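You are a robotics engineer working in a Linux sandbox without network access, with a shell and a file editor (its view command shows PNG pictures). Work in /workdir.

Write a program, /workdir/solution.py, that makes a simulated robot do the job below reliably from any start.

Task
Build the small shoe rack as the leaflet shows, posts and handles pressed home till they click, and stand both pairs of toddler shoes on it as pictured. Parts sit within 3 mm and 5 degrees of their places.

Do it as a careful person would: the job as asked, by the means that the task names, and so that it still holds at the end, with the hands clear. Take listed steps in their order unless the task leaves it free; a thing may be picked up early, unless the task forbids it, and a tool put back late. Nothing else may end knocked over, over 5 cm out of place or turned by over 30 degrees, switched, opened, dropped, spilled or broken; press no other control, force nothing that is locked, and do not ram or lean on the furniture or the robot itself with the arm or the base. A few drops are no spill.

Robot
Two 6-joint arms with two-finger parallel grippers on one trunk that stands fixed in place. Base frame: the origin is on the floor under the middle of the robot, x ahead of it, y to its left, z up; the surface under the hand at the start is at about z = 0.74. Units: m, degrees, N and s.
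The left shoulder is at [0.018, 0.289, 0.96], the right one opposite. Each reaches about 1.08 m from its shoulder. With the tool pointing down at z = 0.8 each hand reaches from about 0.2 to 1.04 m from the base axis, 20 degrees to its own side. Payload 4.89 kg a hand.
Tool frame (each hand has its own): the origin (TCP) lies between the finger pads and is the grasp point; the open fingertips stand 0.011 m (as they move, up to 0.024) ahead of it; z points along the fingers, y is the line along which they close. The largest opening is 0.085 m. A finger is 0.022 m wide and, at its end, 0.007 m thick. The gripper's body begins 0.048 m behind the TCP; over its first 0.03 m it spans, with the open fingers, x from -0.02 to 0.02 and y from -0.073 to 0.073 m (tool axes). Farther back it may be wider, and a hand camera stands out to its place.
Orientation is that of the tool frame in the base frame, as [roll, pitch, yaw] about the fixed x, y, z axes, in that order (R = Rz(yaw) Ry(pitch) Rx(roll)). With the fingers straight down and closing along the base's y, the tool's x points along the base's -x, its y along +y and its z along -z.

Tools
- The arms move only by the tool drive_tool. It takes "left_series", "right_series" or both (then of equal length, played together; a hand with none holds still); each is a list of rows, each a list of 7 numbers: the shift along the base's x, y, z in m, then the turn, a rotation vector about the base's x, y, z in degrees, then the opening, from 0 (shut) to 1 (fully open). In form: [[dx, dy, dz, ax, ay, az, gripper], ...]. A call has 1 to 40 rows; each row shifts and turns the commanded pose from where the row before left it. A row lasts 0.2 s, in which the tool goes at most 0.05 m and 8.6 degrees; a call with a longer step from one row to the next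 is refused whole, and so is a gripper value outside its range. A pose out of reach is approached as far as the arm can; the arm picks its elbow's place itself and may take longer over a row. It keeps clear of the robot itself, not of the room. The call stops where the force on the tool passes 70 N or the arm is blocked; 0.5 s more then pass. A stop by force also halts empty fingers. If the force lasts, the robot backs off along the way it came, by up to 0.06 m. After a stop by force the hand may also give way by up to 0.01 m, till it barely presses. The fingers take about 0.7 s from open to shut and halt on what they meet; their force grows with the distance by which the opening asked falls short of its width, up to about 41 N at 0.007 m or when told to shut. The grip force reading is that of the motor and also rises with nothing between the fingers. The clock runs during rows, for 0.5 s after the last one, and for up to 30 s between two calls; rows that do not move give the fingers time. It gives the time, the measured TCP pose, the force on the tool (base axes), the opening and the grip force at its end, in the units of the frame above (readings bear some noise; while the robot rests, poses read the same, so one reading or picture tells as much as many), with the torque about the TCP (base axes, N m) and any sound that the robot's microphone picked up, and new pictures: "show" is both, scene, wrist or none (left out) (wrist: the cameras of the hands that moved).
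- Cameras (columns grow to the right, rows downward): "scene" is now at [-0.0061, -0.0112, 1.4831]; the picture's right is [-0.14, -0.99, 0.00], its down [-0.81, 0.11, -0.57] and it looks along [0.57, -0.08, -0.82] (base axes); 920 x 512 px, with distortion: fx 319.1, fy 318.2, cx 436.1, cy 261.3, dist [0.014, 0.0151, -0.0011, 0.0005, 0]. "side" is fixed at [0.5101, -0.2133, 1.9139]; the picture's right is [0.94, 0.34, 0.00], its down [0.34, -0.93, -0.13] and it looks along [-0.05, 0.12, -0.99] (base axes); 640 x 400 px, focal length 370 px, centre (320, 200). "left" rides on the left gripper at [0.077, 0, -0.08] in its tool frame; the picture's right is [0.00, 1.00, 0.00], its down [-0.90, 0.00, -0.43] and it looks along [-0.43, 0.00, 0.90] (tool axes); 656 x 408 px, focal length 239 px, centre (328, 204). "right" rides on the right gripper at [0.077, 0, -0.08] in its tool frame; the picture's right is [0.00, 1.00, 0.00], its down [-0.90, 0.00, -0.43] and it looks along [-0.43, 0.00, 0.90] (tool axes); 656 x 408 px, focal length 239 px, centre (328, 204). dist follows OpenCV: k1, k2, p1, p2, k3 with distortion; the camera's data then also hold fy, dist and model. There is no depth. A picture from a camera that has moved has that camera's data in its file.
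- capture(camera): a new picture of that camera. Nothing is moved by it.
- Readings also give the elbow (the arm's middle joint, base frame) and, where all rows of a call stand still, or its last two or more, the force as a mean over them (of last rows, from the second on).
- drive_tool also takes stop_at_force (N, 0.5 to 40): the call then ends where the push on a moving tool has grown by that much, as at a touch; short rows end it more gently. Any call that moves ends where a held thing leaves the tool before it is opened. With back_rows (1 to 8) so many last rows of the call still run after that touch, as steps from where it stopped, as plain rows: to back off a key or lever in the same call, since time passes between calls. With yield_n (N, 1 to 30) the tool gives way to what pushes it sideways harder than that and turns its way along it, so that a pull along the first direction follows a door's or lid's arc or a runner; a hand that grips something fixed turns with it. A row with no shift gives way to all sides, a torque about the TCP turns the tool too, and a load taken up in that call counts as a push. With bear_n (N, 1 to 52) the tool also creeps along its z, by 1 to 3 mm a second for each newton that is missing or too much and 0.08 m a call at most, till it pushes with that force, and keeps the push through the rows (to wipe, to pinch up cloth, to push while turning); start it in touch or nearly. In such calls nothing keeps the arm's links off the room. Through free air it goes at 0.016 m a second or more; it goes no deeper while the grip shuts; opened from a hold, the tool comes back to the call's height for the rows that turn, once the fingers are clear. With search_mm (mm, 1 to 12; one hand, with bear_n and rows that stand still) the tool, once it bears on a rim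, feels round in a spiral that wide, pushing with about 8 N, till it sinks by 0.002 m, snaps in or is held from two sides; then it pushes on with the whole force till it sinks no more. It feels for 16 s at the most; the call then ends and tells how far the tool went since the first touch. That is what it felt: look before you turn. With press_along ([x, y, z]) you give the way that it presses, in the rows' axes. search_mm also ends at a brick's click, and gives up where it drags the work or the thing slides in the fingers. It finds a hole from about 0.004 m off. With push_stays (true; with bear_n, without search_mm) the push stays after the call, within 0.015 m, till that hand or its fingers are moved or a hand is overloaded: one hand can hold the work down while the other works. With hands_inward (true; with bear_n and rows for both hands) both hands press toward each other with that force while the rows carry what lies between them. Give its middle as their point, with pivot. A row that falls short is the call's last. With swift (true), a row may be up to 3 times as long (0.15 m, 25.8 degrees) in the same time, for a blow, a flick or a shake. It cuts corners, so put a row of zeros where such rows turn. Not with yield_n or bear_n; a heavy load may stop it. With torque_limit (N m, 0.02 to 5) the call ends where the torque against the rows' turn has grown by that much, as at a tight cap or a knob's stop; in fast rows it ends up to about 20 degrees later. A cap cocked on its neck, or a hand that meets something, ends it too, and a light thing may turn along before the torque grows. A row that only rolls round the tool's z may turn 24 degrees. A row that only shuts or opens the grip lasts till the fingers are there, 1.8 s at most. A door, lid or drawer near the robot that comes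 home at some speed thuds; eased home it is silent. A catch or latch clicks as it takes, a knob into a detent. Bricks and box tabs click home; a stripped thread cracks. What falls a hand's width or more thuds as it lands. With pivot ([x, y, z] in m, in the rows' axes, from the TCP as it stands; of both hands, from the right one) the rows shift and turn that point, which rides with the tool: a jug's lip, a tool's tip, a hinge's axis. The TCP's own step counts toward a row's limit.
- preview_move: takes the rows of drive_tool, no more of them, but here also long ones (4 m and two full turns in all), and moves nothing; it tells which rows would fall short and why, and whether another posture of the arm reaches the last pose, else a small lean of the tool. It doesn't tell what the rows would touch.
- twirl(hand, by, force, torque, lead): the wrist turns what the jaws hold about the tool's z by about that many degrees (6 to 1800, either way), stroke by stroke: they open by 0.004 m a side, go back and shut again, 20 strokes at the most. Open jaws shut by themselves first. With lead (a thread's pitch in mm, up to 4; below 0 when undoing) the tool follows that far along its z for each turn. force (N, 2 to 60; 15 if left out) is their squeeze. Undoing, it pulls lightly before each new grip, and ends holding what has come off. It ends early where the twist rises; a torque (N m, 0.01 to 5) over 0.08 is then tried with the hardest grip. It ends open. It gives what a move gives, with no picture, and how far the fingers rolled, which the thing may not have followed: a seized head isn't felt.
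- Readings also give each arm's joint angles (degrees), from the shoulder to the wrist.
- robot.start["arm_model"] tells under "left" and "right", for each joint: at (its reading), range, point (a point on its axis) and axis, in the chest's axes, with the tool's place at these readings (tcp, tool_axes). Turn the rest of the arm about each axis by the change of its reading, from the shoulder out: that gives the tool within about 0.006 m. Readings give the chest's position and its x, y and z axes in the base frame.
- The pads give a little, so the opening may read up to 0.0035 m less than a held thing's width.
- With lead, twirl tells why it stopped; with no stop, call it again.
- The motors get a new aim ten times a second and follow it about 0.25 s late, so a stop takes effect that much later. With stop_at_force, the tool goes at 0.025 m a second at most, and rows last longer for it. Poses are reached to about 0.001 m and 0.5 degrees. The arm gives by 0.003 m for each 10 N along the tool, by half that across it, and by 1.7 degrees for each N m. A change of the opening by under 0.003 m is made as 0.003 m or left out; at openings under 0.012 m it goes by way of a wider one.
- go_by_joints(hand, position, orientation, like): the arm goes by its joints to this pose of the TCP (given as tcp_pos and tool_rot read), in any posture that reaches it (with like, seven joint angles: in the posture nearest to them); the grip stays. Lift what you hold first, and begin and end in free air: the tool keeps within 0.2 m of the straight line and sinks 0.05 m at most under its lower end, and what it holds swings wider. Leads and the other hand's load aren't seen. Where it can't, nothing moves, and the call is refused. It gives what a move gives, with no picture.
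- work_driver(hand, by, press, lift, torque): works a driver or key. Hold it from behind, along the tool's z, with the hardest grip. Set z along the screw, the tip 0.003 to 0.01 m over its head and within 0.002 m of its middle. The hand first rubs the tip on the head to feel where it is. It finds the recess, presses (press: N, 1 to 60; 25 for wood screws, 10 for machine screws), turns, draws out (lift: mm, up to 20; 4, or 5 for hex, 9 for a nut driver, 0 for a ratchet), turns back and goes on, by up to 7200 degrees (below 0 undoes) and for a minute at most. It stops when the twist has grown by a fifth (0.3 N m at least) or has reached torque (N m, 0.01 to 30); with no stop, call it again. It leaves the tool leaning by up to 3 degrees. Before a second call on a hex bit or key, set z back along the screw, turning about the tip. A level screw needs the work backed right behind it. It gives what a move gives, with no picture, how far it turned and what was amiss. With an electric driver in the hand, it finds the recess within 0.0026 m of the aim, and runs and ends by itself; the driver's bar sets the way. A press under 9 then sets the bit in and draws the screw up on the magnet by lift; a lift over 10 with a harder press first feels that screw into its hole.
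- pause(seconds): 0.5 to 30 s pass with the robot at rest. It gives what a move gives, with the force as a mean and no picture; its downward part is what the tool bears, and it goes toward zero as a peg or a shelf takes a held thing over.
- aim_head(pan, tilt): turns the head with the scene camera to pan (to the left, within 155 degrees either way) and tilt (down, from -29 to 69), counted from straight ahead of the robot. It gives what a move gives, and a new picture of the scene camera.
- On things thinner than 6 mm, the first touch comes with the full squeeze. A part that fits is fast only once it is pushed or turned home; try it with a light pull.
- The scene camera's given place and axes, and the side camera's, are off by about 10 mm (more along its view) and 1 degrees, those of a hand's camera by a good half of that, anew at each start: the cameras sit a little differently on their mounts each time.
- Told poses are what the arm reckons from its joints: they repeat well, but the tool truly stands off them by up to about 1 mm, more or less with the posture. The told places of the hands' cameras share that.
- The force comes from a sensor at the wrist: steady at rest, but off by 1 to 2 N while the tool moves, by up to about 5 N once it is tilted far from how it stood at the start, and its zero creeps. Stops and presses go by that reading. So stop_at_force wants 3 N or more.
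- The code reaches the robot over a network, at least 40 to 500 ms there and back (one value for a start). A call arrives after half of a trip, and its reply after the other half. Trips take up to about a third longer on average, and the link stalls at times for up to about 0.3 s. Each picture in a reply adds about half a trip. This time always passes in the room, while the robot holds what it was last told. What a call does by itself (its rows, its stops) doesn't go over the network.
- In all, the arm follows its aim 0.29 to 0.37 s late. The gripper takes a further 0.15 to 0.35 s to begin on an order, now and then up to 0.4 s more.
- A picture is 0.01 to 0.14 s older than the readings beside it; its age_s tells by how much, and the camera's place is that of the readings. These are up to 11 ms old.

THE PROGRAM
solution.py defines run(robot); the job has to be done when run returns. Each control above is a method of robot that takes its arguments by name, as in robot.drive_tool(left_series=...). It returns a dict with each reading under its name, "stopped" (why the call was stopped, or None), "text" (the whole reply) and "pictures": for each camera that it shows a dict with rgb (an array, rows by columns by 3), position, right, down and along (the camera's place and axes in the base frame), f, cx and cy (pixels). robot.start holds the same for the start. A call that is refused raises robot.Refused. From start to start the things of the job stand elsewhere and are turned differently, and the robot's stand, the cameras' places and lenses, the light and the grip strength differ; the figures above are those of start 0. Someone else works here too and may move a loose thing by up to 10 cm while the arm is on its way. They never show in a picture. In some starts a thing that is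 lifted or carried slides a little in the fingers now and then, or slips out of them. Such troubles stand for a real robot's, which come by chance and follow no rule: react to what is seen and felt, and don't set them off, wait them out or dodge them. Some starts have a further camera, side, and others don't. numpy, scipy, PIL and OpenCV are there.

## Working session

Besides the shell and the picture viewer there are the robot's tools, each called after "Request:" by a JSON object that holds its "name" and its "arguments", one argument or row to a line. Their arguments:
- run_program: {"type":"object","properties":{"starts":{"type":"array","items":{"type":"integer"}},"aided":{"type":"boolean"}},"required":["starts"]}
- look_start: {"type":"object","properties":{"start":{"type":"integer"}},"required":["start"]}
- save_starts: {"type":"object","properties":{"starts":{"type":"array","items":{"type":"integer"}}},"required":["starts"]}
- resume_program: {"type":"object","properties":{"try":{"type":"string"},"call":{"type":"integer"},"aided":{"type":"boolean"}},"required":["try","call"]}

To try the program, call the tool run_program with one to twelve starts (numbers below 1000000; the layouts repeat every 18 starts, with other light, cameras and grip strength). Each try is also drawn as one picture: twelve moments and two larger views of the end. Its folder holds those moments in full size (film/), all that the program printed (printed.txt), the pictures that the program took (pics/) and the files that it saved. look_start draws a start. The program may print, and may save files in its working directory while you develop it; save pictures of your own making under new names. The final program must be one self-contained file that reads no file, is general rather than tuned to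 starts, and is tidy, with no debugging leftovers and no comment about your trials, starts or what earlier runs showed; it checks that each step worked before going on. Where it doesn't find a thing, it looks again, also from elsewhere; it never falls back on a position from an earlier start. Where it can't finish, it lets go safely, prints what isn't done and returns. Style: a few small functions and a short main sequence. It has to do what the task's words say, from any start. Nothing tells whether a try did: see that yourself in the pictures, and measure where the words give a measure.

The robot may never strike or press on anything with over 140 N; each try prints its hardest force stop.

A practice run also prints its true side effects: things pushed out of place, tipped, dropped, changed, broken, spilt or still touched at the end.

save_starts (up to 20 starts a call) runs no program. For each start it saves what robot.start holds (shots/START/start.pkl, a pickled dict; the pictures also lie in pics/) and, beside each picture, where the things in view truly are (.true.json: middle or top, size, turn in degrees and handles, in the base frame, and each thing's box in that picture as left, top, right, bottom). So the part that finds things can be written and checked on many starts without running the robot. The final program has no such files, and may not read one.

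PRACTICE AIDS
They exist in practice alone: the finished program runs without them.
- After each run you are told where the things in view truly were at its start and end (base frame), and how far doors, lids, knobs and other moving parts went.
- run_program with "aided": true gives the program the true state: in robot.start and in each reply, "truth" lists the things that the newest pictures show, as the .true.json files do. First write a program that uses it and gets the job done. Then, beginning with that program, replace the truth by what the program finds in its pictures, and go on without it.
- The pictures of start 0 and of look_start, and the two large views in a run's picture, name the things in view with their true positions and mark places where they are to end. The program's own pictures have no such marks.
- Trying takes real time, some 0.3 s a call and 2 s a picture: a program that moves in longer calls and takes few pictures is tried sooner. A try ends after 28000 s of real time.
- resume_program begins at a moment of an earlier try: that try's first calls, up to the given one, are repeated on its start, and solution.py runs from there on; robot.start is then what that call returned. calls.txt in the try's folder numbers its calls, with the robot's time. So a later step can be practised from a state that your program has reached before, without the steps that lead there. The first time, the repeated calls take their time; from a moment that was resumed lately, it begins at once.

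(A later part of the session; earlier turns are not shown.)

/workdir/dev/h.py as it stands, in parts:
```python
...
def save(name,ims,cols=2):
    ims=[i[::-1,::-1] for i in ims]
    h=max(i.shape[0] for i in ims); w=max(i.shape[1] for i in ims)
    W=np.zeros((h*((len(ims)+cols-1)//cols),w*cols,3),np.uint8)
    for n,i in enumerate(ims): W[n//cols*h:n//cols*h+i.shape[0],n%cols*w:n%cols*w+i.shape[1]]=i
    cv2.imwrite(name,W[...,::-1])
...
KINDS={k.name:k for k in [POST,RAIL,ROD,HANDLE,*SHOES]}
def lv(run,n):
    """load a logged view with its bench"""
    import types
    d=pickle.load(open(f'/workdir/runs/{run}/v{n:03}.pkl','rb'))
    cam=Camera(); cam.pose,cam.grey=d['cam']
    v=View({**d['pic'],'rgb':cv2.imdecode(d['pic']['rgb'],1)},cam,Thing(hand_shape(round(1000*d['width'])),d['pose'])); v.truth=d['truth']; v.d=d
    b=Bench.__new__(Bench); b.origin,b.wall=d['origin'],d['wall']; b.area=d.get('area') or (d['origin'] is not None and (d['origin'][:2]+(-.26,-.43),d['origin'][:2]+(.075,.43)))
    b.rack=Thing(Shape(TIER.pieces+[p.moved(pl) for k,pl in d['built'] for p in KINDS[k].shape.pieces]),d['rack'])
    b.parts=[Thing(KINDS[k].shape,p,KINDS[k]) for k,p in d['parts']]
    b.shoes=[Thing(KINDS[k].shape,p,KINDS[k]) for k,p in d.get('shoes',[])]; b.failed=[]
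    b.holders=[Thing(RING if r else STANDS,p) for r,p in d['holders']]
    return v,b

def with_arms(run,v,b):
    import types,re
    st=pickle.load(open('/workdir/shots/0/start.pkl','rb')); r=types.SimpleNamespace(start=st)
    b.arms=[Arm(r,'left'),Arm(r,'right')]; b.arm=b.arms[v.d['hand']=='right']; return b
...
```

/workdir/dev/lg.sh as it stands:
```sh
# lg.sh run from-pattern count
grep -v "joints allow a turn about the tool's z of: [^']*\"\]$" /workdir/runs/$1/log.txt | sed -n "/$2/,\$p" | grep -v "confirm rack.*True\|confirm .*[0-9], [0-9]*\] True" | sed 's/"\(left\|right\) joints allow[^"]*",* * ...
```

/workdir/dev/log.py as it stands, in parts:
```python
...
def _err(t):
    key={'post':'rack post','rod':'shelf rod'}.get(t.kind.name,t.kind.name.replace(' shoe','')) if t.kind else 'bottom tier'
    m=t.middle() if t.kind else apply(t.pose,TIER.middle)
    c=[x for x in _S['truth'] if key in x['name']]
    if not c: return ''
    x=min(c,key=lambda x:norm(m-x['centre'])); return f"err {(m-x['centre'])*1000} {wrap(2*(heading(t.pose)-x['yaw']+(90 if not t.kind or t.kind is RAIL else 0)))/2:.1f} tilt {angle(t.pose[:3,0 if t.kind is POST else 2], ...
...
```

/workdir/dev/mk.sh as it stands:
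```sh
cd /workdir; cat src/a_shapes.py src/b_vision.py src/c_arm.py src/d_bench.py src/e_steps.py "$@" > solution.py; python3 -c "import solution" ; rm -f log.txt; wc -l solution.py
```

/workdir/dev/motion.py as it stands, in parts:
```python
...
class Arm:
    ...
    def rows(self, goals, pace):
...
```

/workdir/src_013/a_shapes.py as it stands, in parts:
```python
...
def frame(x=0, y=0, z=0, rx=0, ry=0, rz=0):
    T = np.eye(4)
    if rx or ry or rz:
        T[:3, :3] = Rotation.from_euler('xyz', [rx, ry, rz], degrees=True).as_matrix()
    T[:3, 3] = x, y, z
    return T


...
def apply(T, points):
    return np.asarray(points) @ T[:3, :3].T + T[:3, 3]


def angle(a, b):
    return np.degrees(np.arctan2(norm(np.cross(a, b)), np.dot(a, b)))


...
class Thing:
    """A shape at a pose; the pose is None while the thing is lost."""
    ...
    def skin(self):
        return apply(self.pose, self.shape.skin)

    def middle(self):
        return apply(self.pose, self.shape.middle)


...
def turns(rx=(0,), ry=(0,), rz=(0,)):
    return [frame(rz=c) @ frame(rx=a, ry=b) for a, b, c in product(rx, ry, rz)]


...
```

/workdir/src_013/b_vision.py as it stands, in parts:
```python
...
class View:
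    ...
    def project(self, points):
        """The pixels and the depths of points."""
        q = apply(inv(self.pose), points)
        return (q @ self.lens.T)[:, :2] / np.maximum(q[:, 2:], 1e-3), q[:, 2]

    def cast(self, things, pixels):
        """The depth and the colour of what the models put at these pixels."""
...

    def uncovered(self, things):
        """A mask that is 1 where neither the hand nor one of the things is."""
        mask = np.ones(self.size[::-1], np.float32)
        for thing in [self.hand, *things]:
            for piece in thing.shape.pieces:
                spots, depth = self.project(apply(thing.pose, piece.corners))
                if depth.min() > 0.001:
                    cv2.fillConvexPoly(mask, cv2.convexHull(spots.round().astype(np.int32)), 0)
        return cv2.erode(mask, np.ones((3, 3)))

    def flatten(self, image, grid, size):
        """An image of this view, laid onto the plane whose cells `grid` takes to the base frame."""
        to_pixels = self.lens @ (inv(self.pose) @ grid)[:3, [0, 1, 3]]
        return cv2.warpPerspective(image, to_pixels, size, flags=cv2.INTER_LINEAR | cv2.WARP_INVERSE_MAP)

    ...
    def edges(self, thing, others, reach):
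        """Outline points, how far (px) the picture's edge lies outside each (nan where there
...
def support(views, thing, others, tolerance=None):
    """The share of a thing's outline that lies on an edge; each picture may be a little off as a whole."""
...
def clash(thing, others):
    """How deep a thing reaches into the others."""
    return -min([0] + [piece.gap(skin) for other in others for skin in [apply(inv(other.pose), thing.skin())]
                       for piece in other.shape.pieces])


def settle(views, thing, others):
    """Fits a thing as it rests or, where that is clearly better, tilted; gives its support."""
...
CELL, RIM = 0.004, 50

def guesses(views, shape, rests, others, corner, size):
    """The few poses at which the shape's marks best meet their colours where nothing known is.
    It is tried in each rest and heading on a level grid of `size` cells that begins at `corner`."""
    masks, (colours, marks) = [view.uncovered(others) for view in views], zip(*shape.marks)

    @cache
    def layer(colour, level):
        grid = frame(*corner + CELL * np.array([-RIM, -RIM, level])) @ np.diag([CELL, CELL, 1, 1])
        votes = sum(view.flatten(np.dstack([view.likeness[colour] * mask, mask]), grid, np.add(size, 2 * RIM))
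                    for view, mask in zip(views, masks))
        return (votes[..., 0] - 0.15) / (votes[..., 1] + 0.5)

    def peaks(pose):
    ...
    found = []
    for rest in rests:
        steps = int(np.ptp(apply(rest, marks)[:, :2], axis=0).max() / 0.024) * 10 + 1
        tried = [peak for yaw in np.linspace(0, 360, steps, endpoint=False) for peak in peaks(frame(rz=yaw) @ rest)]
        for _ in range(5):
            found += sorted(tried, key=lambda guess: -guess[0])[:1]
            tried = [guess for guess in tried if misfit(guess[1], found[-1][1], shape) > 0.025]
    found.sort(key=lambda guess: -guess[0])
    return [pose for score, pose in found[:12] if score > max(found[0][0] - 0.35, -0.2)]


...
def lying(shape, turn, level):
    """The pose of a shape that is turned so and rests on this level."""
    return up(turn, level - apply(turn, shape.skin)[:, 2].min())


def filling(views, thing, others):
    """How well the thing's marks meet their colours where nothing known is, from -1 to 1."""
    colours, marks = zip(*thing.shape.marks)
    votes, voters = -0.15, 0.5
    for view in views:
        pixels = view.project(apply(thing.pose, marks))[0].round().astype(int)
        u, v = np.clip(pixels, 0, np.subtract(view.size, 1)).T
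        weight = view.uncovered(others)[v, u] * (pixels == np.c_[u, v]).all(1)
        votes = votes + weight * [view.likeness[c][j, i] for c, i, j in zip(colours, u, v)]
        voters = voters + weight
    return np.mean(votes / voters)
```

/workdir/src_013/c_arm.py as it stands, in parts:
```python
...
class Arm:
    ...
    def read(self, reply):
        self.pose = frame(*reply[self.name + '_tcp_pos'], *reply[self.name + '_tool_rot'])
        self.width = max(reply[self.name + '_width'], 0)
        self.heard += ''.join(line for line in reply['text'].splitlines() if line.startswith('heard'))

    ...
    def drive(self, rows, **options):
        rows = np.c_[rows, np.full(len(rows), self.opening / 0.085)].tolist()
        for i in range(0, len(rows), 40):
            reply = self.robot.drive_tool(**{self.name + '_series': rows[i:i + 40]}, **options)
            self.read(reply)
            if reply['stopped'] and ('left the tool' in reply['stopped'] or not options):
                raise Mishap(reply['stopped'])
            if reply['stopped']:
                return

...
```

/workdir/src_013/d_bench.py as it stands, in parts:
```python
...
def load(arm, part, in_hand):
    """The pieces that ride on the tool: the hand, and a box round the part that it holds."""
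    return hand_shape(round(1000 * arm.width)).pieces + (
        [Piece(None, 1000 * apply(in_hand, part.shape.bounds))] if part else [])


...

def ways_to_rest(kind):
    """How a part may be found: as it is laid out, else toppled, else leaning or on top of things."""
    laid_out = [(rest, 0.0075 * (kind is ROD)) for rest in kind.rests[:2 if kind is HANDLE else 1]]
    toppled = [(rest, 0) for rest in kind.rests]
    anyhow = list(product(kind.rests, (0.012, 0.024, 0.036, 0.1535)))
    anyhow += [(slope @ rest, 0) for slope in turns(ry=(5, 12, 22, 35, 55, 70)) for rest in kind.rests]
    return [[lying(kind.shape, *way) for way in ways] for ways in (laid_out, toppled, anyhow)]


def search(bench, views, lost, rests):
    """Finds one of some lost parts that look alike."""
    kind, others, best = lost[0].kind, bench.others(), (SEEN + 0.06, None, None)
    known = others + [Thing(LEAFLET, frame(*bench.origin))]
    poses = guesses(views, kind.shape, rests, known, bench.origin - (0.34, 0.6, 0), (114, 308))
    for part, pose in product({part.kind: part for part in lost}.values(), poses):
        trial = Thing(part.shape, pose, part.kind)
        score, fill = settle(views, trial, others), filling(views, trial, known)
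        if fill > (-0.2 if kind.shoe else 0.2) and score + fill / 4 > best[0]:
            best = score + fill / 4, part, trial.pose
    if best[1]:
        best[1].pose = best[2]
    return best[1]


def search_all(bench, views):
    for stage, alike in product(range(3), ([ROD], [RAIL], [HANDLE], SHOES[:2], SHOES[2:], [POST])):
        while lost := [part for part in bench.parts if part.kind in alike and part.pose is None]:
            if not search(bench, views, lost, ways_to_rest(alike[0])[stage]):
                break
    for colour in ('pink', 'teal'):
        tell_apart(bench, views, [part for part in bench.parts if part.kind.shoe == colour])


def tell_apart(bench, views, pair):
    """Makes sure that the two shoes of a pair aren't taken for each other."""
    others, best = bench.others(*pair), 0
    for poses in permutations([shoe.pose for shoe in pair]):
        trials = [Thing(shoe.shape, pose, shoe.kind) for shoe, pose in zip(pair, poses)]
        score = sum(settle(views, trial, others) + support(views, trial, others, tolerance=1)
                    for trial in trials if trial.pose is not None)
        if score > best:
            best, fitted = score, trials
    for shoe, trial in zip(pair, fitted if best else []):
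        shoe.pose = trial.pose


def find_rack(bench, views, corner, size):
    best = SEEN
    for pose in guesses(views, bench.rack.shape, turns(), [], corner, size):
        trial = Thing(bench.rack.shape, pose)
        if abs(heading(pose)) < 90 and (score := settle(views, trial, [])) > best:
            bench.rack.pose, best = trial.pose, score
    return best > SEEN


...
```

```bash
cd /workdir && grep -l "leant" runs/*/log.txt; python3 - <<'E'
import pickle,json,numpy as np
for s in range(18):
    st=pickle.load(open(f'/workdir/shots/{s}/start.pkl','rb'))
    d=json.load(open(f'/workdir/shots/{s}/pics/000_side.true.json')); d=d if isinstance(d,list) else d.get('things',d)
    o=np.array([x for x in d if 'tier' in x['name']][0]['centre'])*[1,1,0]
    print(s,o[:2],(np.array(st['left_tcp_pos'])-o).round(2),(np.array(st['right_tcp_pos'])-o).round(2),end=' | ' if s%2==0 else '\n')
E
sh dev/lg.sh 013_start24 "t1154. DROP" 16 130; sh dev/lg.sh 013_start28 "t1111. DROP" 14 130;  sh dev/lg.sh 013_start29 "t1172. DROP" 20 130
```

```text
runs/013_start23/log.txt
runs/013_start25/log.txt
0 [ 0.638 -0.065] [-0.09  0.19  1.1 ] [ 0.04 -0.36  1.04] | 1 [ 0.715 -0.055] [-0.14  0.21  1.1 ] [-0.07 -0.24  1.07]
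2 [ 0.588 -0.065] [-0.01  0.21  1.11] [-0.1  -0.2   1.04] | 3 [ 0.638 -0.065] [0.01 0.26 1.04] [-0.02 -0.29  1.02]
4 [0.588 0.035] [-0.03  0.19  1.08] [ 0.04 -0.22  1.1 ] | 5 [ 0.692 -0.009] [-0.09  0.21  1.05] [-0.13 -0.19  1.09]
6 [ 0.738 -0.015] [-0.15  0.3   1.03] [-0.09 -0.23  1.06] | 7 [ 0.543 -0.052] [-0.    0.19  1.01] [-0.   -0.35  1.05]
8 [0.688 0.035] [-0.11  0.3   1.04] [-0.16 -0.23  1.05] | 9 [ 0.693 -0.026] [-0.18  0.24  1.08] [-0.02 -0.25  1.03]
10 [ 0.638 -0.015] [-0.05  0.29  1.04] [ 0.02 -0.36  1.06] | 11 [ 0.688 -0.015] [-0.09  0.17  1.02] [-0.04 -0.26  1.02]
12 [0.641 0.041] [-0.03  0.28  1.03] [-0.06 -0.3   1.03] | 13 [ 0.543 -0.087] [-0.01  0.27  1.1 ] [-0.05 -0.19  1.09]
14 [0.635 0.003] [-0.04  0.22  1.04] [-0.05 -0.22  1.07] | 15 [0.739 0.05 ] [-0.1   0.22  1.01] [-0.21 -0.23  1.08]
16 [0.685 0.037] [-0.07  0.18  1.1 ] [-0.17 -0.27  1.11] | 17 [0.587 0.098] [-0.12  0.2   1.05] [ 0.03 -0.29  1.07]
[479 t1154] DROP row 15 [ -17.1 -109. 277.5]
[479 t1154] MISHAP dropped on purpose
[494 t1181] search right teal shoe 1 None
[494 t1181] search right teal shoe 3 None
[494 t1181] search right teal shoe 30 None
[494 t1181] survey 160 lost []
[494 t1181] MOVE right teal shoe right 2.3 [ 1. -107.6 270. ] l16y1 l12y-0 
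[497 t1203] confirm right teal shoe [161] False 0.33 err [ 237.3 -108. 250.4] -51.1 tilt 0/118
[497 t1203] MISHAP the right teal shoe is no longer where it was
[512 t1230] search right teal shoe 1 None
[512 t1230] search right teal shoe 3 None
[512 t1230] search right teal shoe 30 None
[512 t1230] survey 167 lost []
[512 t1230] MOVE right teal shoe right 2.4 [ 1. -107.6 270. ] l0y-0 l0y-0 
[515 t1251] confirm right teal shoe [168] False 0.34 err [ 237.3 -108. 250.4] -51.1 tilt 0/118
[515 t1251] MISHAP the right teal shoe is no longer where it was
[411 t1111] DROP row 15 [-16.4 4.7 277.1]
[411 t1111] MISHAP dropped on purpose
[426 t1142] search left teal shoe 1 None
[426 t1142] search left teal shoe 3 None
[426 t1142] search left teal shoe 30 None
[426 t1142] survey 136 lost []
[426 t1142] MOVE left teal shoe right 0.1 [ 1.4 4.1 269.7] l1y-1 l0y-0 
[428 t1152] confirm left teal shoe [137] False 0.15 err [-134.6 -27. 244.8] -73.8 tilt 1/10
[428 t1152] MISHAP the left teal shoe is no longer where it was
[443 t1184] search left teal shoe 1 None
[443 t1184] search left teal shoe 3 None
[443 t1184] search left teal shoe 30 None
[443 t1184] survey 143 lost []
[443 t1184] MOVE left teal shoe left 1.1 [ 1.4 4.1 269.7] l1y-1 l0y-0 
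[516 t1172] DROP row 15 [ -17.2 -109.7 277.5]
[516 t1172] MISHAP dropped on purpose
[531 t1196] search right teal shoe 1 None
[531 t1196] search right teal shoe 3 None
[531 t1196] search right teal shoe 30 None
[531 t1196] survey 175 lost []
[531 t1196] MOVE right teal shoe right 1.1 [ 1.6 -108.1 270. ] l0y0 l0y-0 
[533 t1230] confirm right teal shoe [176] False 0.26 err [30.7 7.7 96.3] 35.1 tilt 0/102
[533 t1230] MISHAP the right teal shoe is no longer where it was
[548 t1253] search right teal shoe 1 None
[548 t1253] search right teal shoe 3 None
[548 t1253] search right teal shoe 30 None
[548 t1253] survey 182 lost []
[548 t1253] MOVE right teal shoe right 2.2 [ 1.6 -108.1 270. ] l12y0 l12y-0 
[551 t1290] confirm right teal shoe [183] False 0.27 err [30.7 7.7 96.3] 35.1 tilt 0/102
[551 t1290] MISHAP the right teal shoe is no longer where it was
[566 t1314] search right teal shoe 1 ('right teal shoe', ([ 26.8, -79.6, 32.2]), -82, 0)
[566 t1314] survey 189 lost []
[566 t1314] MISHAP no right teal shoe is within grasp
[581 t1348] search right teal shoe 1 None
```

```bash
cd /workdir && cat > /tmp/a.py <<'E'
exec(open('/workdir/dev/h.py').read())
ims=[]
for run,ns,name in (('013_start24',range(155,161),'right teal'),('013_start28',range(131,137),'left teal'),('013_start29',range(170,176),'right teal')):
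  for n in ns:
    v,b=lv(run,n)
    t=[x for x in v.truth if name in x['name']]
    if not t: ims.append(np.zeros((300,240,3),np.uint8)); continue
    t=t[0]
    p=v.project(np.array([t['centre']]))[0][0]
    im=cv2.getRectSubPix(np.clip(v.rgb,0,255).astype(np.uint8),(120,150),(float(p[0]),float(p[1])))
    ims.append(cv2.resize(im,None,fx=2,fy=2,interpolation=cv2.INTER_CUBIC))
  print(t)
save('/workdir/v/a.png',ims,6)
E
python3 /tmp/a.py
```

```text
{'name': 'right teal toddler shoe', 'centre': [0.502, -0.014, 0.771], 'size': [0.135, 0.057, 0.066], 'yaw': 51.0, 'tilt': 118, 'foot_top_z': [0.722, 0.821]}
{'name': 'left teal toddler shoe', 'centre': [0.774, 0.016, 0.777], 'size': [0.135, 0.057, 0.066], 'yaw': -107.0, 'tilt': 10, 'foot_top_z': [0.738, 0.815]}
{'name': 'right teal toddler shoe', 'centre': [0.659, -0.13, 0.926], 'size': [0.135, 0.057, 0.066], 'yaw': -35.0, 'tilt': 102, 'foot_top_z': [0.891, 0.961]}
```

View /workdir/v/a.png

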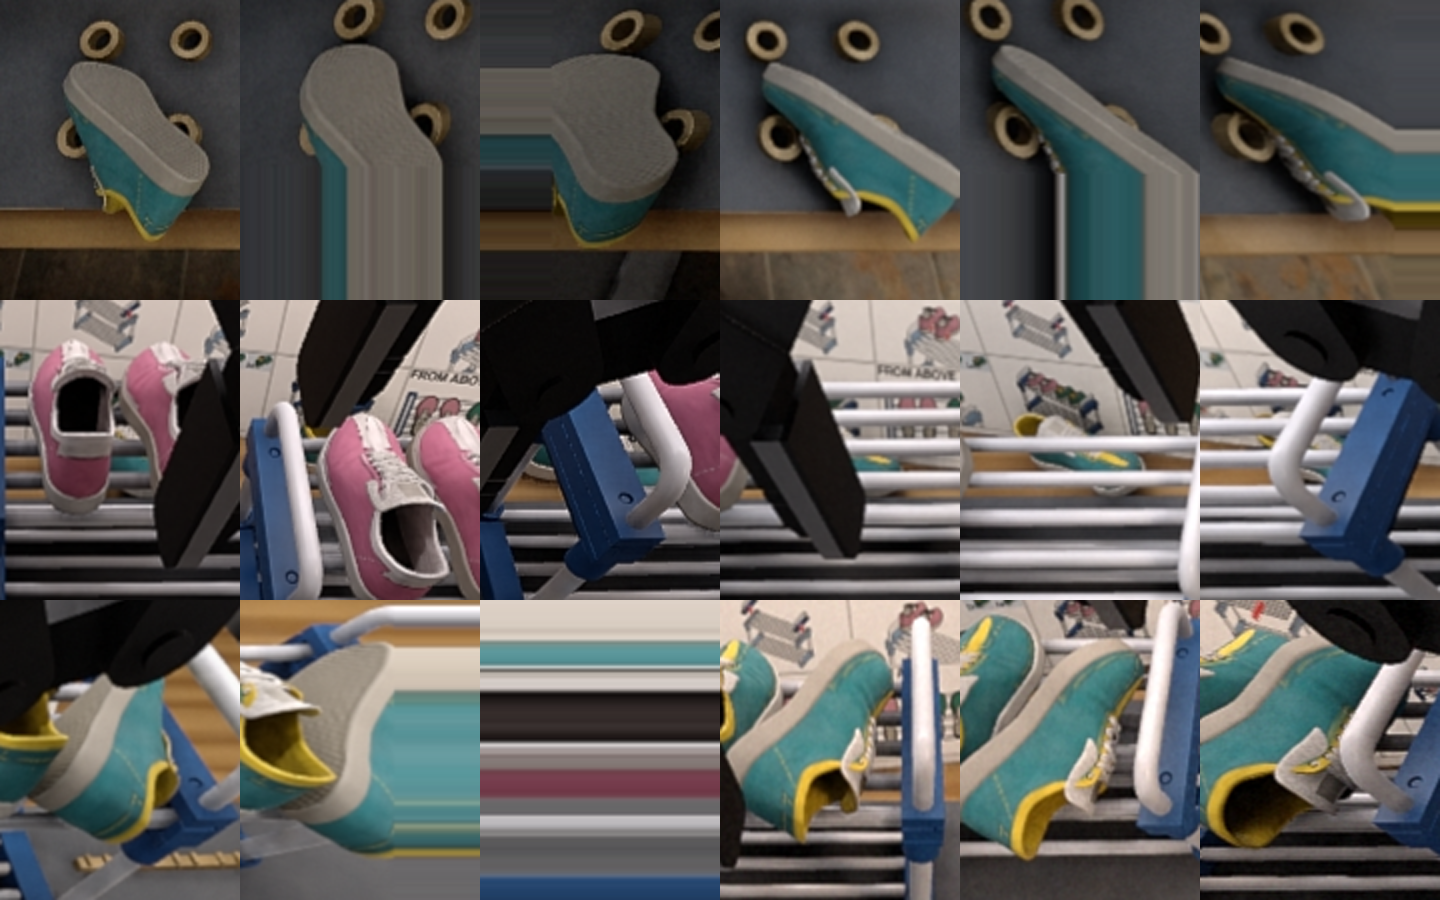

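```bash
cd /workdir && cat > dev/cases.py <<'E'
import re,glob,os
def cases(pat='01[23]_start*'):
    out=[]
    for d in sorted(glob.glob('/workdir/runs/'+pat)):
        if not os.path.exists(d+'/log.txt'): continue
        kind=None; pend=False; tag=''
        for l in open(d+'/log.txt'):
            m=re.search(r'MOVE (.*?) (left|right) \d',l)
            if m: kind=m.group(1)
            if 'DROP row' in l or ('MISHAP' in l and 'left the tool' in l): pend=True; tag=re.search(r'row (\d+)',l).group(1)
            m=re.search(r'survey (\d+)',l)
            if m and pend: out.append((os.path.basename(d),int(m.group(1)),kind,tag)); pend=False
    return out
def load_case(run,n,kind):
    vs=[lv(run,i) for i in range(n-5,n+1)]; b=vs[-1][1]; views=[v for v,_ in vs]; with_arms(run,views[-1],b)
    sus=max((p for p in b.parts if p.kind.name==kind and p.pose is not None),key=lambda p:p.middle()[2])
    key={'post':'rack post','rod':'shelf rod'}.get(kind,kind.replace(' shoe',''))
    tr={tuple(x['centre']):x for v in views for x in v.truth if key in x['name']}
    known=[p.middle() for p in b.parts if p.kind.name==kind and p is not sus and p.pose is not None]+[apply(b.rack.pose@pl,KINDS[k].shape.middle) for k,pl in views[-1].d['built'] if k==kind]
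    t=max(tr.values(),key=lambda x:min([norm(k-x['centre']) for k in known],default=1)) if tr else None
    return views,b,sus,t
E
cat > /tmp/b1.py <<'E'
exec(open('/workdir/dev/h.py').read()); exec(open('/workdir/dev/cases.py').read())
cs=cases(); k=int(sys.argv[1]); out=[]
for c in cs[k::2]:
    views,b,sus,t=load_case(*c[:3]); sus.pose=None
    others=b.others(); known=others+[Thing(LEAFLET,frame(*b.origin))]; rows=[]
    for st,rests in enumerate(ways_to_rest(sus.kind)):
        t0=time.time()
        for pose in guesses(views,sus.shape,rests,known,b.origin-(0.34,0.6,0),(114,308)):
            tr=Thing(sus.shape,pose,sus.kind); s=settle(views,tr,others); f=filling(views,tr,known)
            rows.append(dict(st=st,s=s,f=f,pose=tr.pose,err=norm(tr.middle()-t['centre']-(0,0,.002))*1000 if t else -1,n=sum(len(v.edges(tr,others,3)[1]) for v in views),clash=clash(tr,others)*1000,low=(tr.skin()[:,2].min()-b.origin[2])*1000))
    out.append((c,t,rows))
pickle.dump(out,open(f'/tmp/b1_{k}.pkl','wb'))
E
export OMP_NUM_THREADS=1; (time python3 /tmp/b1.py 0) 2>&1 | tail -4 & python3 /tmp/b1.py 1; wait
```

```text
real	5m2.075s
user	4m59.353s
sys	0m0.248s
```

```bash
cd /workdir && cat > /tmp/b2.py <<'E'
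exec(open('/workdir/dev/h.py').read())
out=sorted(sum((pickle.load(open(f'/tmp/b1_{k}.pkl','rb')) for k in (0,1)),[]),key=lambda o:(o[0][2].split()[-1],o[0]))
f=lambda r: '-' if r is None else f"st{r['st']} s{r['s']:.2f} f{r['f']:.2f} n{r['n']} e{r['err']:.0f} c{r['clash']:.0f} l{r['low']:.0f}"
for c,t,rows in out:
    sc=lambda r:r['s']+r['f']/4
    best=max(rows,key=sc,default=None)
    if t is None: print(c[0][2:].replace('_start','_'),c[1],'handle',f(best)); continue
    good=max((r for r in rows if r['err']<3.5),key=sc,default=None); bad=max((r for r in rows if r['err']>6),key=sc,default=None)
    print(c[0][2:].replace('_start','_'),c[1],c[2][-7:],t['tilt'],'|',f(good),'|',f(bad))
E
python3 /tmp/b2.py
```

```text
3_24 110 handle st2 s0.98 f0.67 n349 e-1 c0 l-1
3_24 121 handle st2 s0.97 f0.69 n346 e-1 c0 l-1
3_26 107 handle st0 s0.98 f0.72 n368 e-1 c0 l-0
3_26 118 handle st0 s0.95 f0.76 n347 e-1 c0 l-0
3_27 79 handle st2 s0.94 f0.70 n210 e-1 c0 l1
3_28 98 handle st0 s0.97 f0.65 n351 e-1 c3 l-0
3_29 111 handle st0 s0.98 f0.74 n355 e-1 c0 l-0
3_29 122 handle st0 s0.69 f0.16 n134 e-1 c0 l-6
3_20 23 post 0 | st0 s0.94 f0.48 n139 e1 c5 l-0 | st2 s0.74 f0.52 n166 e25 c0 l24
3_20 34 post 90 | st1 s0.94 f0.85 n111 e1 c0 l-0 | st2 s0.48 f0.62 n55 e417 c0 l0
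3_22 23 post 90 | st1 s0.94 f0.76 n81 e2 c0 l-0 | st2 s0.53 f0.48 n91 e420 c0 l24
3_23 32 post 0 | st0 s0.93 f0.57 n117 e0 c5 l-0 | st2 s0.88 f0.60 n124 e12 c0 l12
3_24 26 post 107 | st2 s0.94 f0.54 n118 e3 c0 l-2 | st2 s0.67 f0.53 n92 e489 c4 l-0
3_26 23 post 0 | st0 s0.86 f0.52 n142 e2 c5 l0 | st2 s0.74 f0.56 n158 e12 c0 l12
3_28 26 post 0 | st2 s0.96 f0.54 n119 e0 c6 l-1 | st2 s0.86 f0.57 n127 e13 c0 l12
3_29 32 post 90 | st1 s0.96 f0.89 n132 e1 c0 l-0 | st2 s0.56 f0.39 n128 e15 c0 l-2
3_30 23 post 0 | st2 s0.93 f0.52 n147 e1 c5 l-1 | st2 s0.80 f0.56 n163 e13 c0 l12
3_30 34 post 90 | st2 s0.94 f0.74 n81 e1 c1 l-1 | st2 s0.52 f0.35 n55 e322 c1 l-0
3_30 80 post 95 | st2 s0.95 f0.72 n86 e2 c0 l1 | st2 s0.71 f0.66 n97 e23 c0 l0
3_31 26 post 0 | st0 s0.93 f0.45 n91 e1 c5 l-0 | st2 s0.56 f0.68 n52 e349 c0 l1
3_31 40 post 77 | - | st2 s0.59 f0.72 n44 e81 c0 l0
3_21 39 nd rail 90 | st1 s0.95 f0.86 n249 e1 c0 l-0 | st2 s0.47 f0.67 n283 e12 c0 l12
3_23 43 nd rail 12 | st2 s0.96 f0.69 n168 e1 c0 l0 | st2 s0.72 f0.52 n190 e6 c3 l19
3_24 50 nd rail 10 | st0 s0.95 f0.70 n217 e2 c1 l-0 | st2 s0.60 f0.63 n260 e6 c0 l13
3_24 62 nd rail 0 | st0 s0.97 f0.88 n313 e2 c0 l-0 | st1 s0.48 f0.70 n313 e11 c0 l0
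3_26 43 nd rail 0 | st2 s0.93 f0.86 n284 e2 c0 l-1 | st1 s0.43 f0.65 n285 e12 c0 l-0
3_27 35 nd rail 0 | st2 s0.84 f0.84 n297 e3 c0 l-2 | st2 s0.55 f0.62 n277 e7 c0 l12
3_28 47 nd rail 0 | st0 s0.98 f0.85 n322 e1 c0 l-0 | -
3_29 55 nd rail 0 | st2 s0.98 f0.85 n278 e1 c0 l-1 | -
3_23 63 rod 32 | - | st2 s0.91 f0.60 n151 e13 c0 l6
3_23 78 rod 32 | - | st1 s0.98 f0.74 n302 e297 c1 l8
3_23 90 rod 32 | - | st0 s0.98 f0.70 n198 e336 c1 l7
3_24 82 rod 0 | st0 s0.97 f0.70 n158 e1 c1 l7 | st2 s0.92 f0.65 n162 e14 c2 l7
3_24 98 rod 0 | st2 s0.98 f0.69 n198 e1 c2 l7 | st0 s0.89 f0.53 n191 e28 c1 l7
3_25 43 rod 38 | - | st0 s0.76 f-0.02 n98 e114 c5 l-3
3_25 51 rod 37 | - | st0 s0.98 f0.71 n241 e289 c1 l8
3_26 59 rod 0 | st1 s0.97 f0.70 n258 e3 c3 l-0 | st0 s0.91 f0.67 n257 e18 c0 l-0
3_26 71 rod 137 | st2 s0.98 f0.56 n213 e3 c2 l7 | st2 s0.93 f0.60 n212 e19 c0 l12
3_27 55 rod 0 | st1 s0.97 f0.73 n233 e1 c2 l7 | st2 s0.94 f0.69 n233 e10 c1 l8
3_28 63 rod 0 | st0 s0.98 f0.74 n247 e0 c1 l8 | st0 s0.89 f0.58 n233 e34 c1 l8
3_28 83 rod 90 | st0 s0.98 f0.71 n202 e1 c1 l8 | st0 s0.90 f0.57 n205 e17 c1 l7
3_29 67 rod 0 | st0 s0.98 f0.74 n260 e0 c1 l7 | st2 s0.95 f0.74 n258 e6 c2 l7
3_29 79 rod 2 | st1 s0.97 f0.76 n254 e2 c3 l-2 | st2 s0.94 f0.73 n249 e9 c2 l-2
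3_29 91 rod 0 | st2 s0.97 f0.70 n161 e1 c2 l7 | st0 s0.89 f0.57 n162 e21 c1 l7
3_24 132 nk shoe 0 | st0 s0.90 f0.39 n112 e2 c0 l-0 | st2 s0.49 f0.55 n114 e37 c0 l-7
3_24 144 nk shoe 11 | st2 s0.92 f0.14 n193 e2 c0 l-8 | st2 s0.87 f0.10 n195 e7 c0 l-4
3_24 160 al shoe 118 | st1 s0.95 f-0.38 n311 e1 c0 l-2 | st1 s0.47 f0.21 n294 e13 c4 l6
3_26 129 nk shoe 0 | st0 s0.88 f0.46 n142 e2 c0 l1 | st2 s0.54 f0.32 n166 e13 c0 l-6
3_26 141 nk shoe 0 | st0 s0.82 f0.20 n132 e2 c0 l0 | st2 s0.49 f0.46 n162 e14 c0 l-13
3_26 153 al shoe 0 | st2 s0.81 f0.22 n120 e3 c0 l2 | st2 s0.78 f0.11 n119 e7 c0 l1
3_26 169 al shoe 0 | st0 s0.83 f0.16 n185 e3 c0 l-0 | st1 s0.49 f-0.29 n230 e25 c0 l-4
3_27 107 nk shoe 12 | st1 s0.48 f0.32 n191 e3 c0 l1 | st0 s0.70 f0.31 n99 e6 c0 l-1
3_27 119 nk shoe 0 | st0 s0.87 f0.28 n139 e3 c0 l-2 | st1 s0.55 f-0.02 n208 e22 c0 l-15
3_27 135 al shoe 0 | st0 s0.84 f0.14 n172 e0 c0 l1 | st1 s0.45 f-0.24 n215 e23 c0 l1
3_28 120 nk shoe 0 | st0 s0.89 f0.50 n152 e1 c0 l0 | st2 s0.64 f0.31 n163 e14 c0 l-6
3_28 136 al shoe 10 | - | st2 s0.34 f-0.18 n77 e661 c0 l156
3_29 140 nk shoe 0 | st2 s0.67 f-0.13 n133 e1 c0 l153 | st2 s0.38 f-0.13 n138 e24 c0 l151
3_29 159 nk shoe 0 | st0 s0.86 f0.26 n129 e2 c0 l-0 | st1 s0.63 f-0.20 n112 e21 c0 l-6
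3_29 175 al shoe 102 | - | st1 s0.52 f-0.05 n16 e209 c5 l0
```

```bash
cd /workdir && F='confirm.*True\|inhand\|picked\|lower\|survey\|on purpose'; sh dev/lg.sh 013_start27 "t510. DROP" 60 120 | grep -v "$F" | head -16; echo; sh dev/lg.sh 013_start28 "t767. DROP" 60 120 | grep -v "$F" | head -12; echo; sh dev/lg.sh 013_start30 "t181. DROP" 160 120 | grep -v "$F" | head -34; echo; sh dev/lg.sh 013_start31 "t238. DROP" 60 120 | grep -v "$F" | head -16
```

```text
[233 t510] DROP row 15 [ -1.1 -166.2 237.4]
[248 t532] search handle 2 ('handle', ([ -1.8, -242.8, 15.6]), -1, 84)
[248 t532] MOVE handle left 3.0 [-227.8 -162.5 9.8] l7y9 l75y-45 ('via', ([-239.8, -119.9, 0. ]))
[255 t559] ! ['left hand out of reach, approached as far as the arm can: row 16 (row 16: the arm would meet the other ar
[259 t569] MISHAP the left arm fell short
[274 t593] search handle 2 ('handle', ([-228.6, -162.6, 9.8]), -171, 102)
[274 t593] MOVE handle right 2.9 [-228.6 -162.6 9.8] l7y9 l75y45 ('via', ([-226.6, -150.7, 0. ]))
[286 t629] in_place False [-228.8 15.3 -156. ] [-0.1 0.2 45.7]
[286 t629] MOVE handle right 0.3 [-231.1 -147.7 23.9] l0y45 l0y-1 
[297 t650] ! ['heard: snap']
[297 t650] seat True heard: snap [-4.6, -0.3, 26.3]
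[299 t654] DONE handle
[299 t654] MISHAP no handle is within grasp
[314 t676] MISHAP no handle is within grasp
[314 t676] FAILED handle stuck view 99
[314 t676] MOVE left pink shoe left 0.8 [ -4.4 475.2 31.3] l13y-21 l0y-1 

[287 t767] DROP row 3 [-166.3 -226. 82.5]
[302 t797] search handle 2 ('handle', ([-193.2, -210. , 9.8]), 6, 102)
[302 t797] MOVE handle left 4.3 [-193.2 -210. 9.8] l7y-174 l75y-45 ('via', ([-171.2, -166.3, 0. ]))
[309 t830] ! ['left hand out of reach, approached as far as the arm can: row 24 (row 24: the arm would meet the other ar
[313 t843] MISHAP the left arm fell short
[328 t878] search handle 2 ('handle', ([-193.8, -209.4, 9.8]), 6, 102)
[328 t878] MOVE handle right 4.4 [-193.8 -209.4 9.8] l7y6 l75y45 ('via', ([-225.4, -174. , 0. ]))
[340 t920] in_place False [-223.8 -341.8 -155.7] [-0. 0.1 44.9]
[340 t920] MOVE handle right 0.5 [-224.4 -176.3 23.9] l0y45 l0y-0 
[351 t948] ! ['heard: snap']
[351 t948] seat True heard: snap [-1.8, -0.3, 22.0]
[353 t953] DONE handle

[75 t181] DROP row 5 [-180.2 101.1 177.9]
[90 t203] search post 1 None
[90 t203] search post 2 ('post', ([-131. , 91.9, 8. ]), 12, 0)
[90 t203] MOVE post left 6.8 [-131. 91.9 8. ] l30y12 l60y-0 
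[96 t225] MISHAP the fingers met something on their way round the post
[111 t249] search post 1 None
[111 t249] search post 2 ('post', ([-130.7, 92.1, 8. ]), -168, 0)
[111 t249] MOVE post right 7.1 [-130.7 92.1 8. ] l30y12 l60y-0 
[116 t267] MISHAP the fingers met something on their way round the post
[131 t292] search post 1 None
[131 t292] search post 2 ('post', ([-130.7, 92.3, 8. ]), -168, 0)
[131 t292] MOVE post left 7.4 [-130.7 92.3 8. ] l30y12 l60y-0 
[136 t309] MISHAP the fingers met something on their way round the post
[151 t333] search post 1 None
[151 t333] search post 2 ('post', ([-130.9, 91.8, 8. ]), 12, 0)
[151 t333] MOVE post right 7.9 [-130.9 91.8 8. ] l30y12 l60y-0 
[156 t350] MISHAP the fingers met something on their way round the post
[171 t374] search post 1 None
[171 t374] search post 2 ('post', ([-130.7, 92. , 8. ]), -168, 0)
[171 t374] MOVE post left 8.2 [-130.7 92. 8. ] l30y12 l60y-0 
[183 t408] ! ['heard: snap']
[183 t408] seat True heard: snap [-2.7, -0.9, 23.9]
[185 t412] DONE post
[185 t412] MOVE post right 0.3 [-154. -36.7 62.5] l0y2 l0y-1 
[196 t438] ! ['heard: snap']
[196 t438] seat True heard: snap [-1.2, -2.9, 20.7]
[198 t441] DONE post
[198 t441] MOVE post right 0.0 [-225.4 -36.4 62.5] l0y-3 l0y-0 
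[205 t454] DROP row 7 [-133.1 -166.2 189.7]
[220 t476] search post 1 None
[220 t476] search post 2 ('post', ([-105.3, -156.1, 13.8]), -48, 4)
[220 t476] MOVE post left 4.2 [-105.3 -156.1 13.8] l4y-48 l0y-0 ('via', ([-108.8, 357.6, 8. ]))
[233 t516] in_place False [ 66.2 -427.9 304.9] [ 0.3 90. 0.2]
[233 t516] MOVE post left 4.7 [-107. 358.6 8. ] l30y-0 l60y-1 

[99 t238] DROP row 9 [-108.6 -198.2 189.5]
[114 t261] search post 1 None
[114 t261] search post 2 None
[114 t261] search post 20 ('post', ([ 45. , -182.3, 41.7]), -45, 35)
[114 t261] MOVE post left 3.3 [ 45. -182.3 41.7] l10y-45 l45y30 
[116 t279] confirm post [41] False 0.16 err [-17.3 -17. -30.3] 46.0 tilt 125/0
[116 t279] MISHAP the post is no longer where it was
[131 t304] search post 1 None
[131 t304] search post 2 None
[131 t304] search post 20 ('post', ([ 50.3, -188.7, 41.5]), 132, 35)
[131 t304] MOVE post right 3.2 [ 50.3 -188.7 41.5] l10y-48 l45y0 
[133 t320] confirm post [48] False 0.11 err [-12.1 -23.5 -30.6] 43.0 tilt 55/0
[133 t320] MISHAP the post is no longer where it was
[148 t345] search post 1 None
[148 t345] search post 2 ('post', ([ 82.1, -54. , 8. ]), 90, 0)
[148 t345] MISHAP no post is within grasp
```

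```bash
cd /workdir && cat > /tmp/a.py <<'E'
exec(open('/workdir/dev/h.py').read())
ims=[]
for run,n in (('013_start27',75),('013_start27',74),('013_start30',33),('013_start31',35)):
    v,b=lv(run,n)
    ims.append(np.clip(v.rgb*1.2,0,255).astype(np.uint8))
save('/workdir/v/a.png',ims,2)
E
python3 /tmp/a.py
```

```text
(no output)
```

View /workdir/v/a.png

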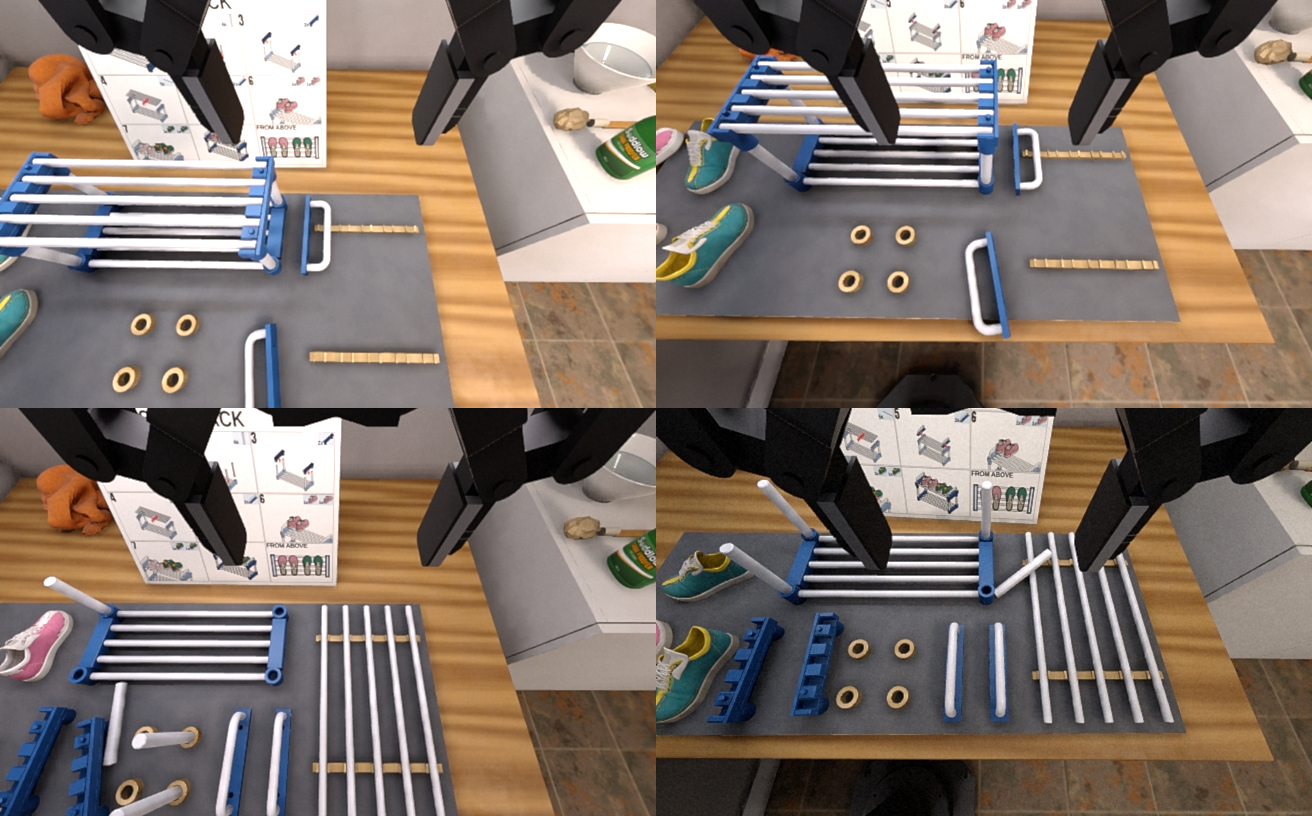

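```bash
cd /workdir && python3 - <<'E'
import re
p='src/b_vision.py'; s=open(p).read()
a=s.index("    def uncovered(self"); b=s.index("    def flatten(self")
s=s[:a]+'''    def clues(self, things):
        """For each colour, the pixels' votes for a further thing of that colour, and their weights.
        Where a known thing is, only a colour that it doesn't have can count."""
        covered = {colour: np.zeros(self.size[::-1], np.uint8) for colour in [None, *self.likeness]}
        for thing in [self.hand, *things]:
            for piece in thing.shape.pieces:
                spots, depth = self.project(apply(thing.pose, piece.corners))
                if depth.min() > 0.001:
                    cv2.fillConvexPoly(covered[piece.colour], cv2.convexHull(spots.round().astype(np.int32)), 1)
        free, clues = cv2.dilate(sum(covered.values()), np.ones((3, 3))) == 0, {}
        for colour, likeness in self.likeness.items():
            weight = free | (likeness > 0) & (cv2.dilate(covered[colour] + covered[None], np.ones((7, 7))) == 0)
            clues[colour] = np.dstack([likeness * weight, weight])
        return clues

'''+s[b:]
s=s.replace('''def guesses(views, shape, rests, others, corner, size):
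    """The few poses at which the shape's marks best meet their colours where nothing known is.
    It is tried in each rest and heading on a level grid of `size` cells that begins at `corner`."""
    masks, (colours, marks) = [view.uncovered(others) for view in views], zip(*shape.marks)
''','''def guesses(clues, shape, rests, corner, size):
    """The few poses at which the shape's marks get the most votes from the views' clues.
    It is tried in each rest and heading on a level grid of `size` cells that begins at `corner`."""
    colours, marks = zip(*shape.marks)
''')
s=s.replace('''        votes = sum(view.flatten(np.dstack([view.likeness[colour] * mask, mask]), grid, np.add(size, 2 * RIM))
                    for view, mask in zip(views, masks))
''','''        votes = sum(view.flatten(clue[colour], grid, np.add(size, 2 * RIM)) for view, clue in clues.items())
''')
s=s.replace("for score, pose in found[:12] if","for score, pose in found[:12 + len(rests) // 2] if")
a=s.index("def filling(")
s=s[:a]+'''def filling(clues, thing):
    """The mean vote, from -1 to 1, for those of a thing's marks that it doesn't hide itself."""
    colours, marks = zip(*thing.shape.marks)
    votes = np.array([-0.15, 0.5]) * len(marks)
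    for view, clue in clues.items():
        pixels = view.project(apply(thing.pose, marks))[0].round().astype(int)
        for (u, v), colour, shown in zip(pixels, colours, view.cast([thing], pixels)[1]):
            if colour == shown and 0 <= u < view.size[0] and 0 <= v < view.size[1]:
                votes += clue[colour][v, u]
    return votes[0] / votes[1]
'''
open(p,'w').write(s)

p='src/d_bench.py'; s=open(p).read()
a=s.index("def ways_to_rest("); b=s.index("def tell_apart(")
s=s[:a]+'''def ways_to_rest(kind):
    """How a part may be found: as it is laid out, toppled, on top of things, or leaning."""
    laid_out = [(rest, 0.0075 * (kind is ROD)) for rest in kind.rests[:2 if kind is HANDLE else 1]]
    slopes = turns(ry=np.arange(0, 72, 1.1 / np.ptp(kind.shape.bounds))[1:])
    leaning = [(slope @ rest, 0) for slope, rest in product(slopes, kind.rests) if abs(rest[2, 0]) < 0.5]
    stages = (laid_out, product(kind.rests, [0]), product(kind.rests, (0.012, 0.024, 0.036, 0.1535)), leaning)
    return [[lying(kind.shape, *way) for way in ways] for ways in stages]


def search(bench, views, lost, stages, least):
    """Finds one of some lost parts that look alike; the earlier stages' rests are preferred."""
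    kind, others, found = lost[0].kind, bench.others(), []
    clues = {view: view.clues(others + [Thing(LEAFLET, frame(*bench.origin))]) for view in views}

    def rate(part, pose, doubt):
        trial = Thing(part.shape, pose, part.kind)
        score, fill = settle(views, trial, others), filling(clues, trial)
        if score > least and fill > 0.2:
            found.append((score + fill / 4 - doubt, part, trial.pose, doubt))

    for stage, rests in enumerate(stages):
        poses = guesses(clues, kind.shape, rests, bench.origin - (0.34, 0.6, 0), (114, 308))
        for part, pose in product({part.kind: part for part in lost}.values(), poses):
            rate(part, pose, 0.02 * stage)
    if not found:
        return None
    _, part, pose, doubt = max(found, key=lambda entry: entry[0])
    for shift in (-36, -24, -12, 12, 24, 36) if kind is ROD else ():
        rate(part, pose @ mm(x=shift), doubt)
    _, part, part.pose, _ = max(found, key=lambda entry: entry[0])
    return part


def search_all(bench, views):
    """Finds first the lost parts that are plain to see as they are laid out, then the others."""
    groups = [ROD], [RAIL], [HANDLE], SHOES[:2], SHOES[2:], [POST]
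    for (stages, least), alike in product(((1, 0.8), (4, 0.65)), groups):
        while lost := [part for part in bench.parts if part.kind in alike and part.pose is None]:
            if not search(bench, views, lost, ways_to_rest(alike[0])[:stages], least):
                break
    for colour in ('pink', 'teal'):
        tell_apart(bench, views, [part for part in bench.parts if part.kind.shoe == colour])


'''+s[b:]
s=s.replace("guesses(views, bench.rack.shape, turns(), [], corner, size)","guesses({view: view.clues([]) for view in views}, bench.rack.shape, turns(), corner, size)")
open(p,'w').write(s)
E
cat > dev/bench_search.py <<'E'
exec(open('/workdir/dev/h.py').read()); exec(open('/workdir/dev/cases.py').read())
cs=cases(sys.argv[3] if len(sys.argv)>3 else '01[23]_start*'); k=int(sys.argv[1]); cs=[c for c in cs if re.search(sys.argv[2],f'{c[0]} {c[1]} {c[2]}')]
for c in cs[k::2]:
    views,b,sus,t=load_case(*c[:3]); sus.pose=None; t0=time.time()
    search_all(b,views); dt=time.time()-t0
    tag=f"{c[0][2:].replace('_start','_')} {c[1]} {c[2][-7:]} r{c[3]} {dt:.0f}s"
    if sus.pose is None: print(tag,'LOST',t and t['tilt'],flush=True); continue
    o=b.others(sus); cl={v:v.clues(o+[Thing(LEAFLET,frame(*b.origin))]) for v in views}
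    e=norm(sus.middle()-t['centre']-(0,0,.002))*1000 if t else 0
    print(tag,'BAD' if e>5 else 'ok',f"e{e:.0f} s{support(views,sus,o):.2f} f{filling(cl,sus):.2f} tilt {angle(sus.pose[:3,0 if sus.kind is POST else 2],UP):.0f}/{t and t['tilt']}",flush=True)
    pickle.dump(sus.pose,open(f'/workdir/v/found_{c[0]}_{c[1]}.pkl','wb'))
E
export OMP_NUM_THREADS=1; python3 dev/bench_search.py 0 . > /tmp/s0 2>&1 & python3 dev/bench_search.py 1 . > /tmp/s1 2>&1; wait; cat /tmp/s0 /tmp/s1 | grep -v " ok " ; echo; cat /tmp/s0 /tmp/s1 | grep " ok " | grep "shoe\|[1-9][0-9]s" | sort | cut -c1-70
```

```text
3_23 90 rod r3 6s BAD e336 s0.98 f0.81 tilt 0/32
3_25 51 rod r4 6s BAD e289 s0.98 f0.84 tilt 0/37
3_27 107 nk shoe r3 42s BAD e6 s0.69 f0.51 tilt 1/12
3_31 40 post r9 12s LOST 77
3_23 78 rod r3 6s BAD e297 s0.98 f0.85 tilt 0/32
3_25 43 rod r15 19s BAD e114 s0.71 f0.34 tilt 0/38
3_28 136 al shoe r15 5s LOST 10
3_29 79 rod r7 8s BAD e16 s0.89 f0.80 tilt 2/2
3_29 175 al shoe r15 52s LOST 102

3_21 39 nd rail r7 18s ok e1 s0.95 f0.87 tilt 90/90
3_22 23 post r15 10s ok e2 s0.94 f0.78 tilt 90/90
3_23 63 rod r15 18s ok e4 s0.94 f0.77 tilt 32/32
3_24 132 nk shoe r9 7s ok e2 s0.89 f0.66 tilt 1/0
3_24 144 nk shoe r3 4s ok e1 s0.92 f0.52 tilt 10/11
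3_24 160 al shoe r15 19s ok e0 s0.95 f0.24 tilt 118/118
3_24 26 post r15 11s ok e2 s0.96 f0.83 tilt 107/107
3_26 129 nk shoe r4 7s ok e1 s0.85 f0.58 tilt 0/0
3_26 141 nk shoe r7 5s ok e1 s0.82 f0.50 tilt 1/0
3_26 153 al shoe r9 44s ok e3 s0.80 f0.44 tilt 2/0
3_26 169 al shoe r7 2s ok e2 s0.84 f0.48 tilt 2/0
3_27 119 nk shoe r3 5s ok e3 s0.87 f0.61 tilt 2/0
3_27 135 al shoe r5 2s ok e1 s0.82 f0.46 tilt 2/0
3_28 120 nk shoe r6 8s ok e0 s0.86 f0.59 tilt 1/0
3_29 122 handle r12 18s ok e0 s0.94 f0.62 tilt 0/None
3_29 140 nk shoe r12 42s ok e2 s0.67 f0.36 tilt 2/0
3_29 159 nk shoe r7 5s ok e2 s0.83 f0.57 tilt 2/0
3_29 32 post r5 11s ok e1 s0.96 f0.89 tilt 90/90
3_30 34 post r5 11s ok e1 s0.94 f0.85 tilt 90/90
3_30 80 post r7 10s ok e1 s0.93 f0.86 tilt 94/95
```

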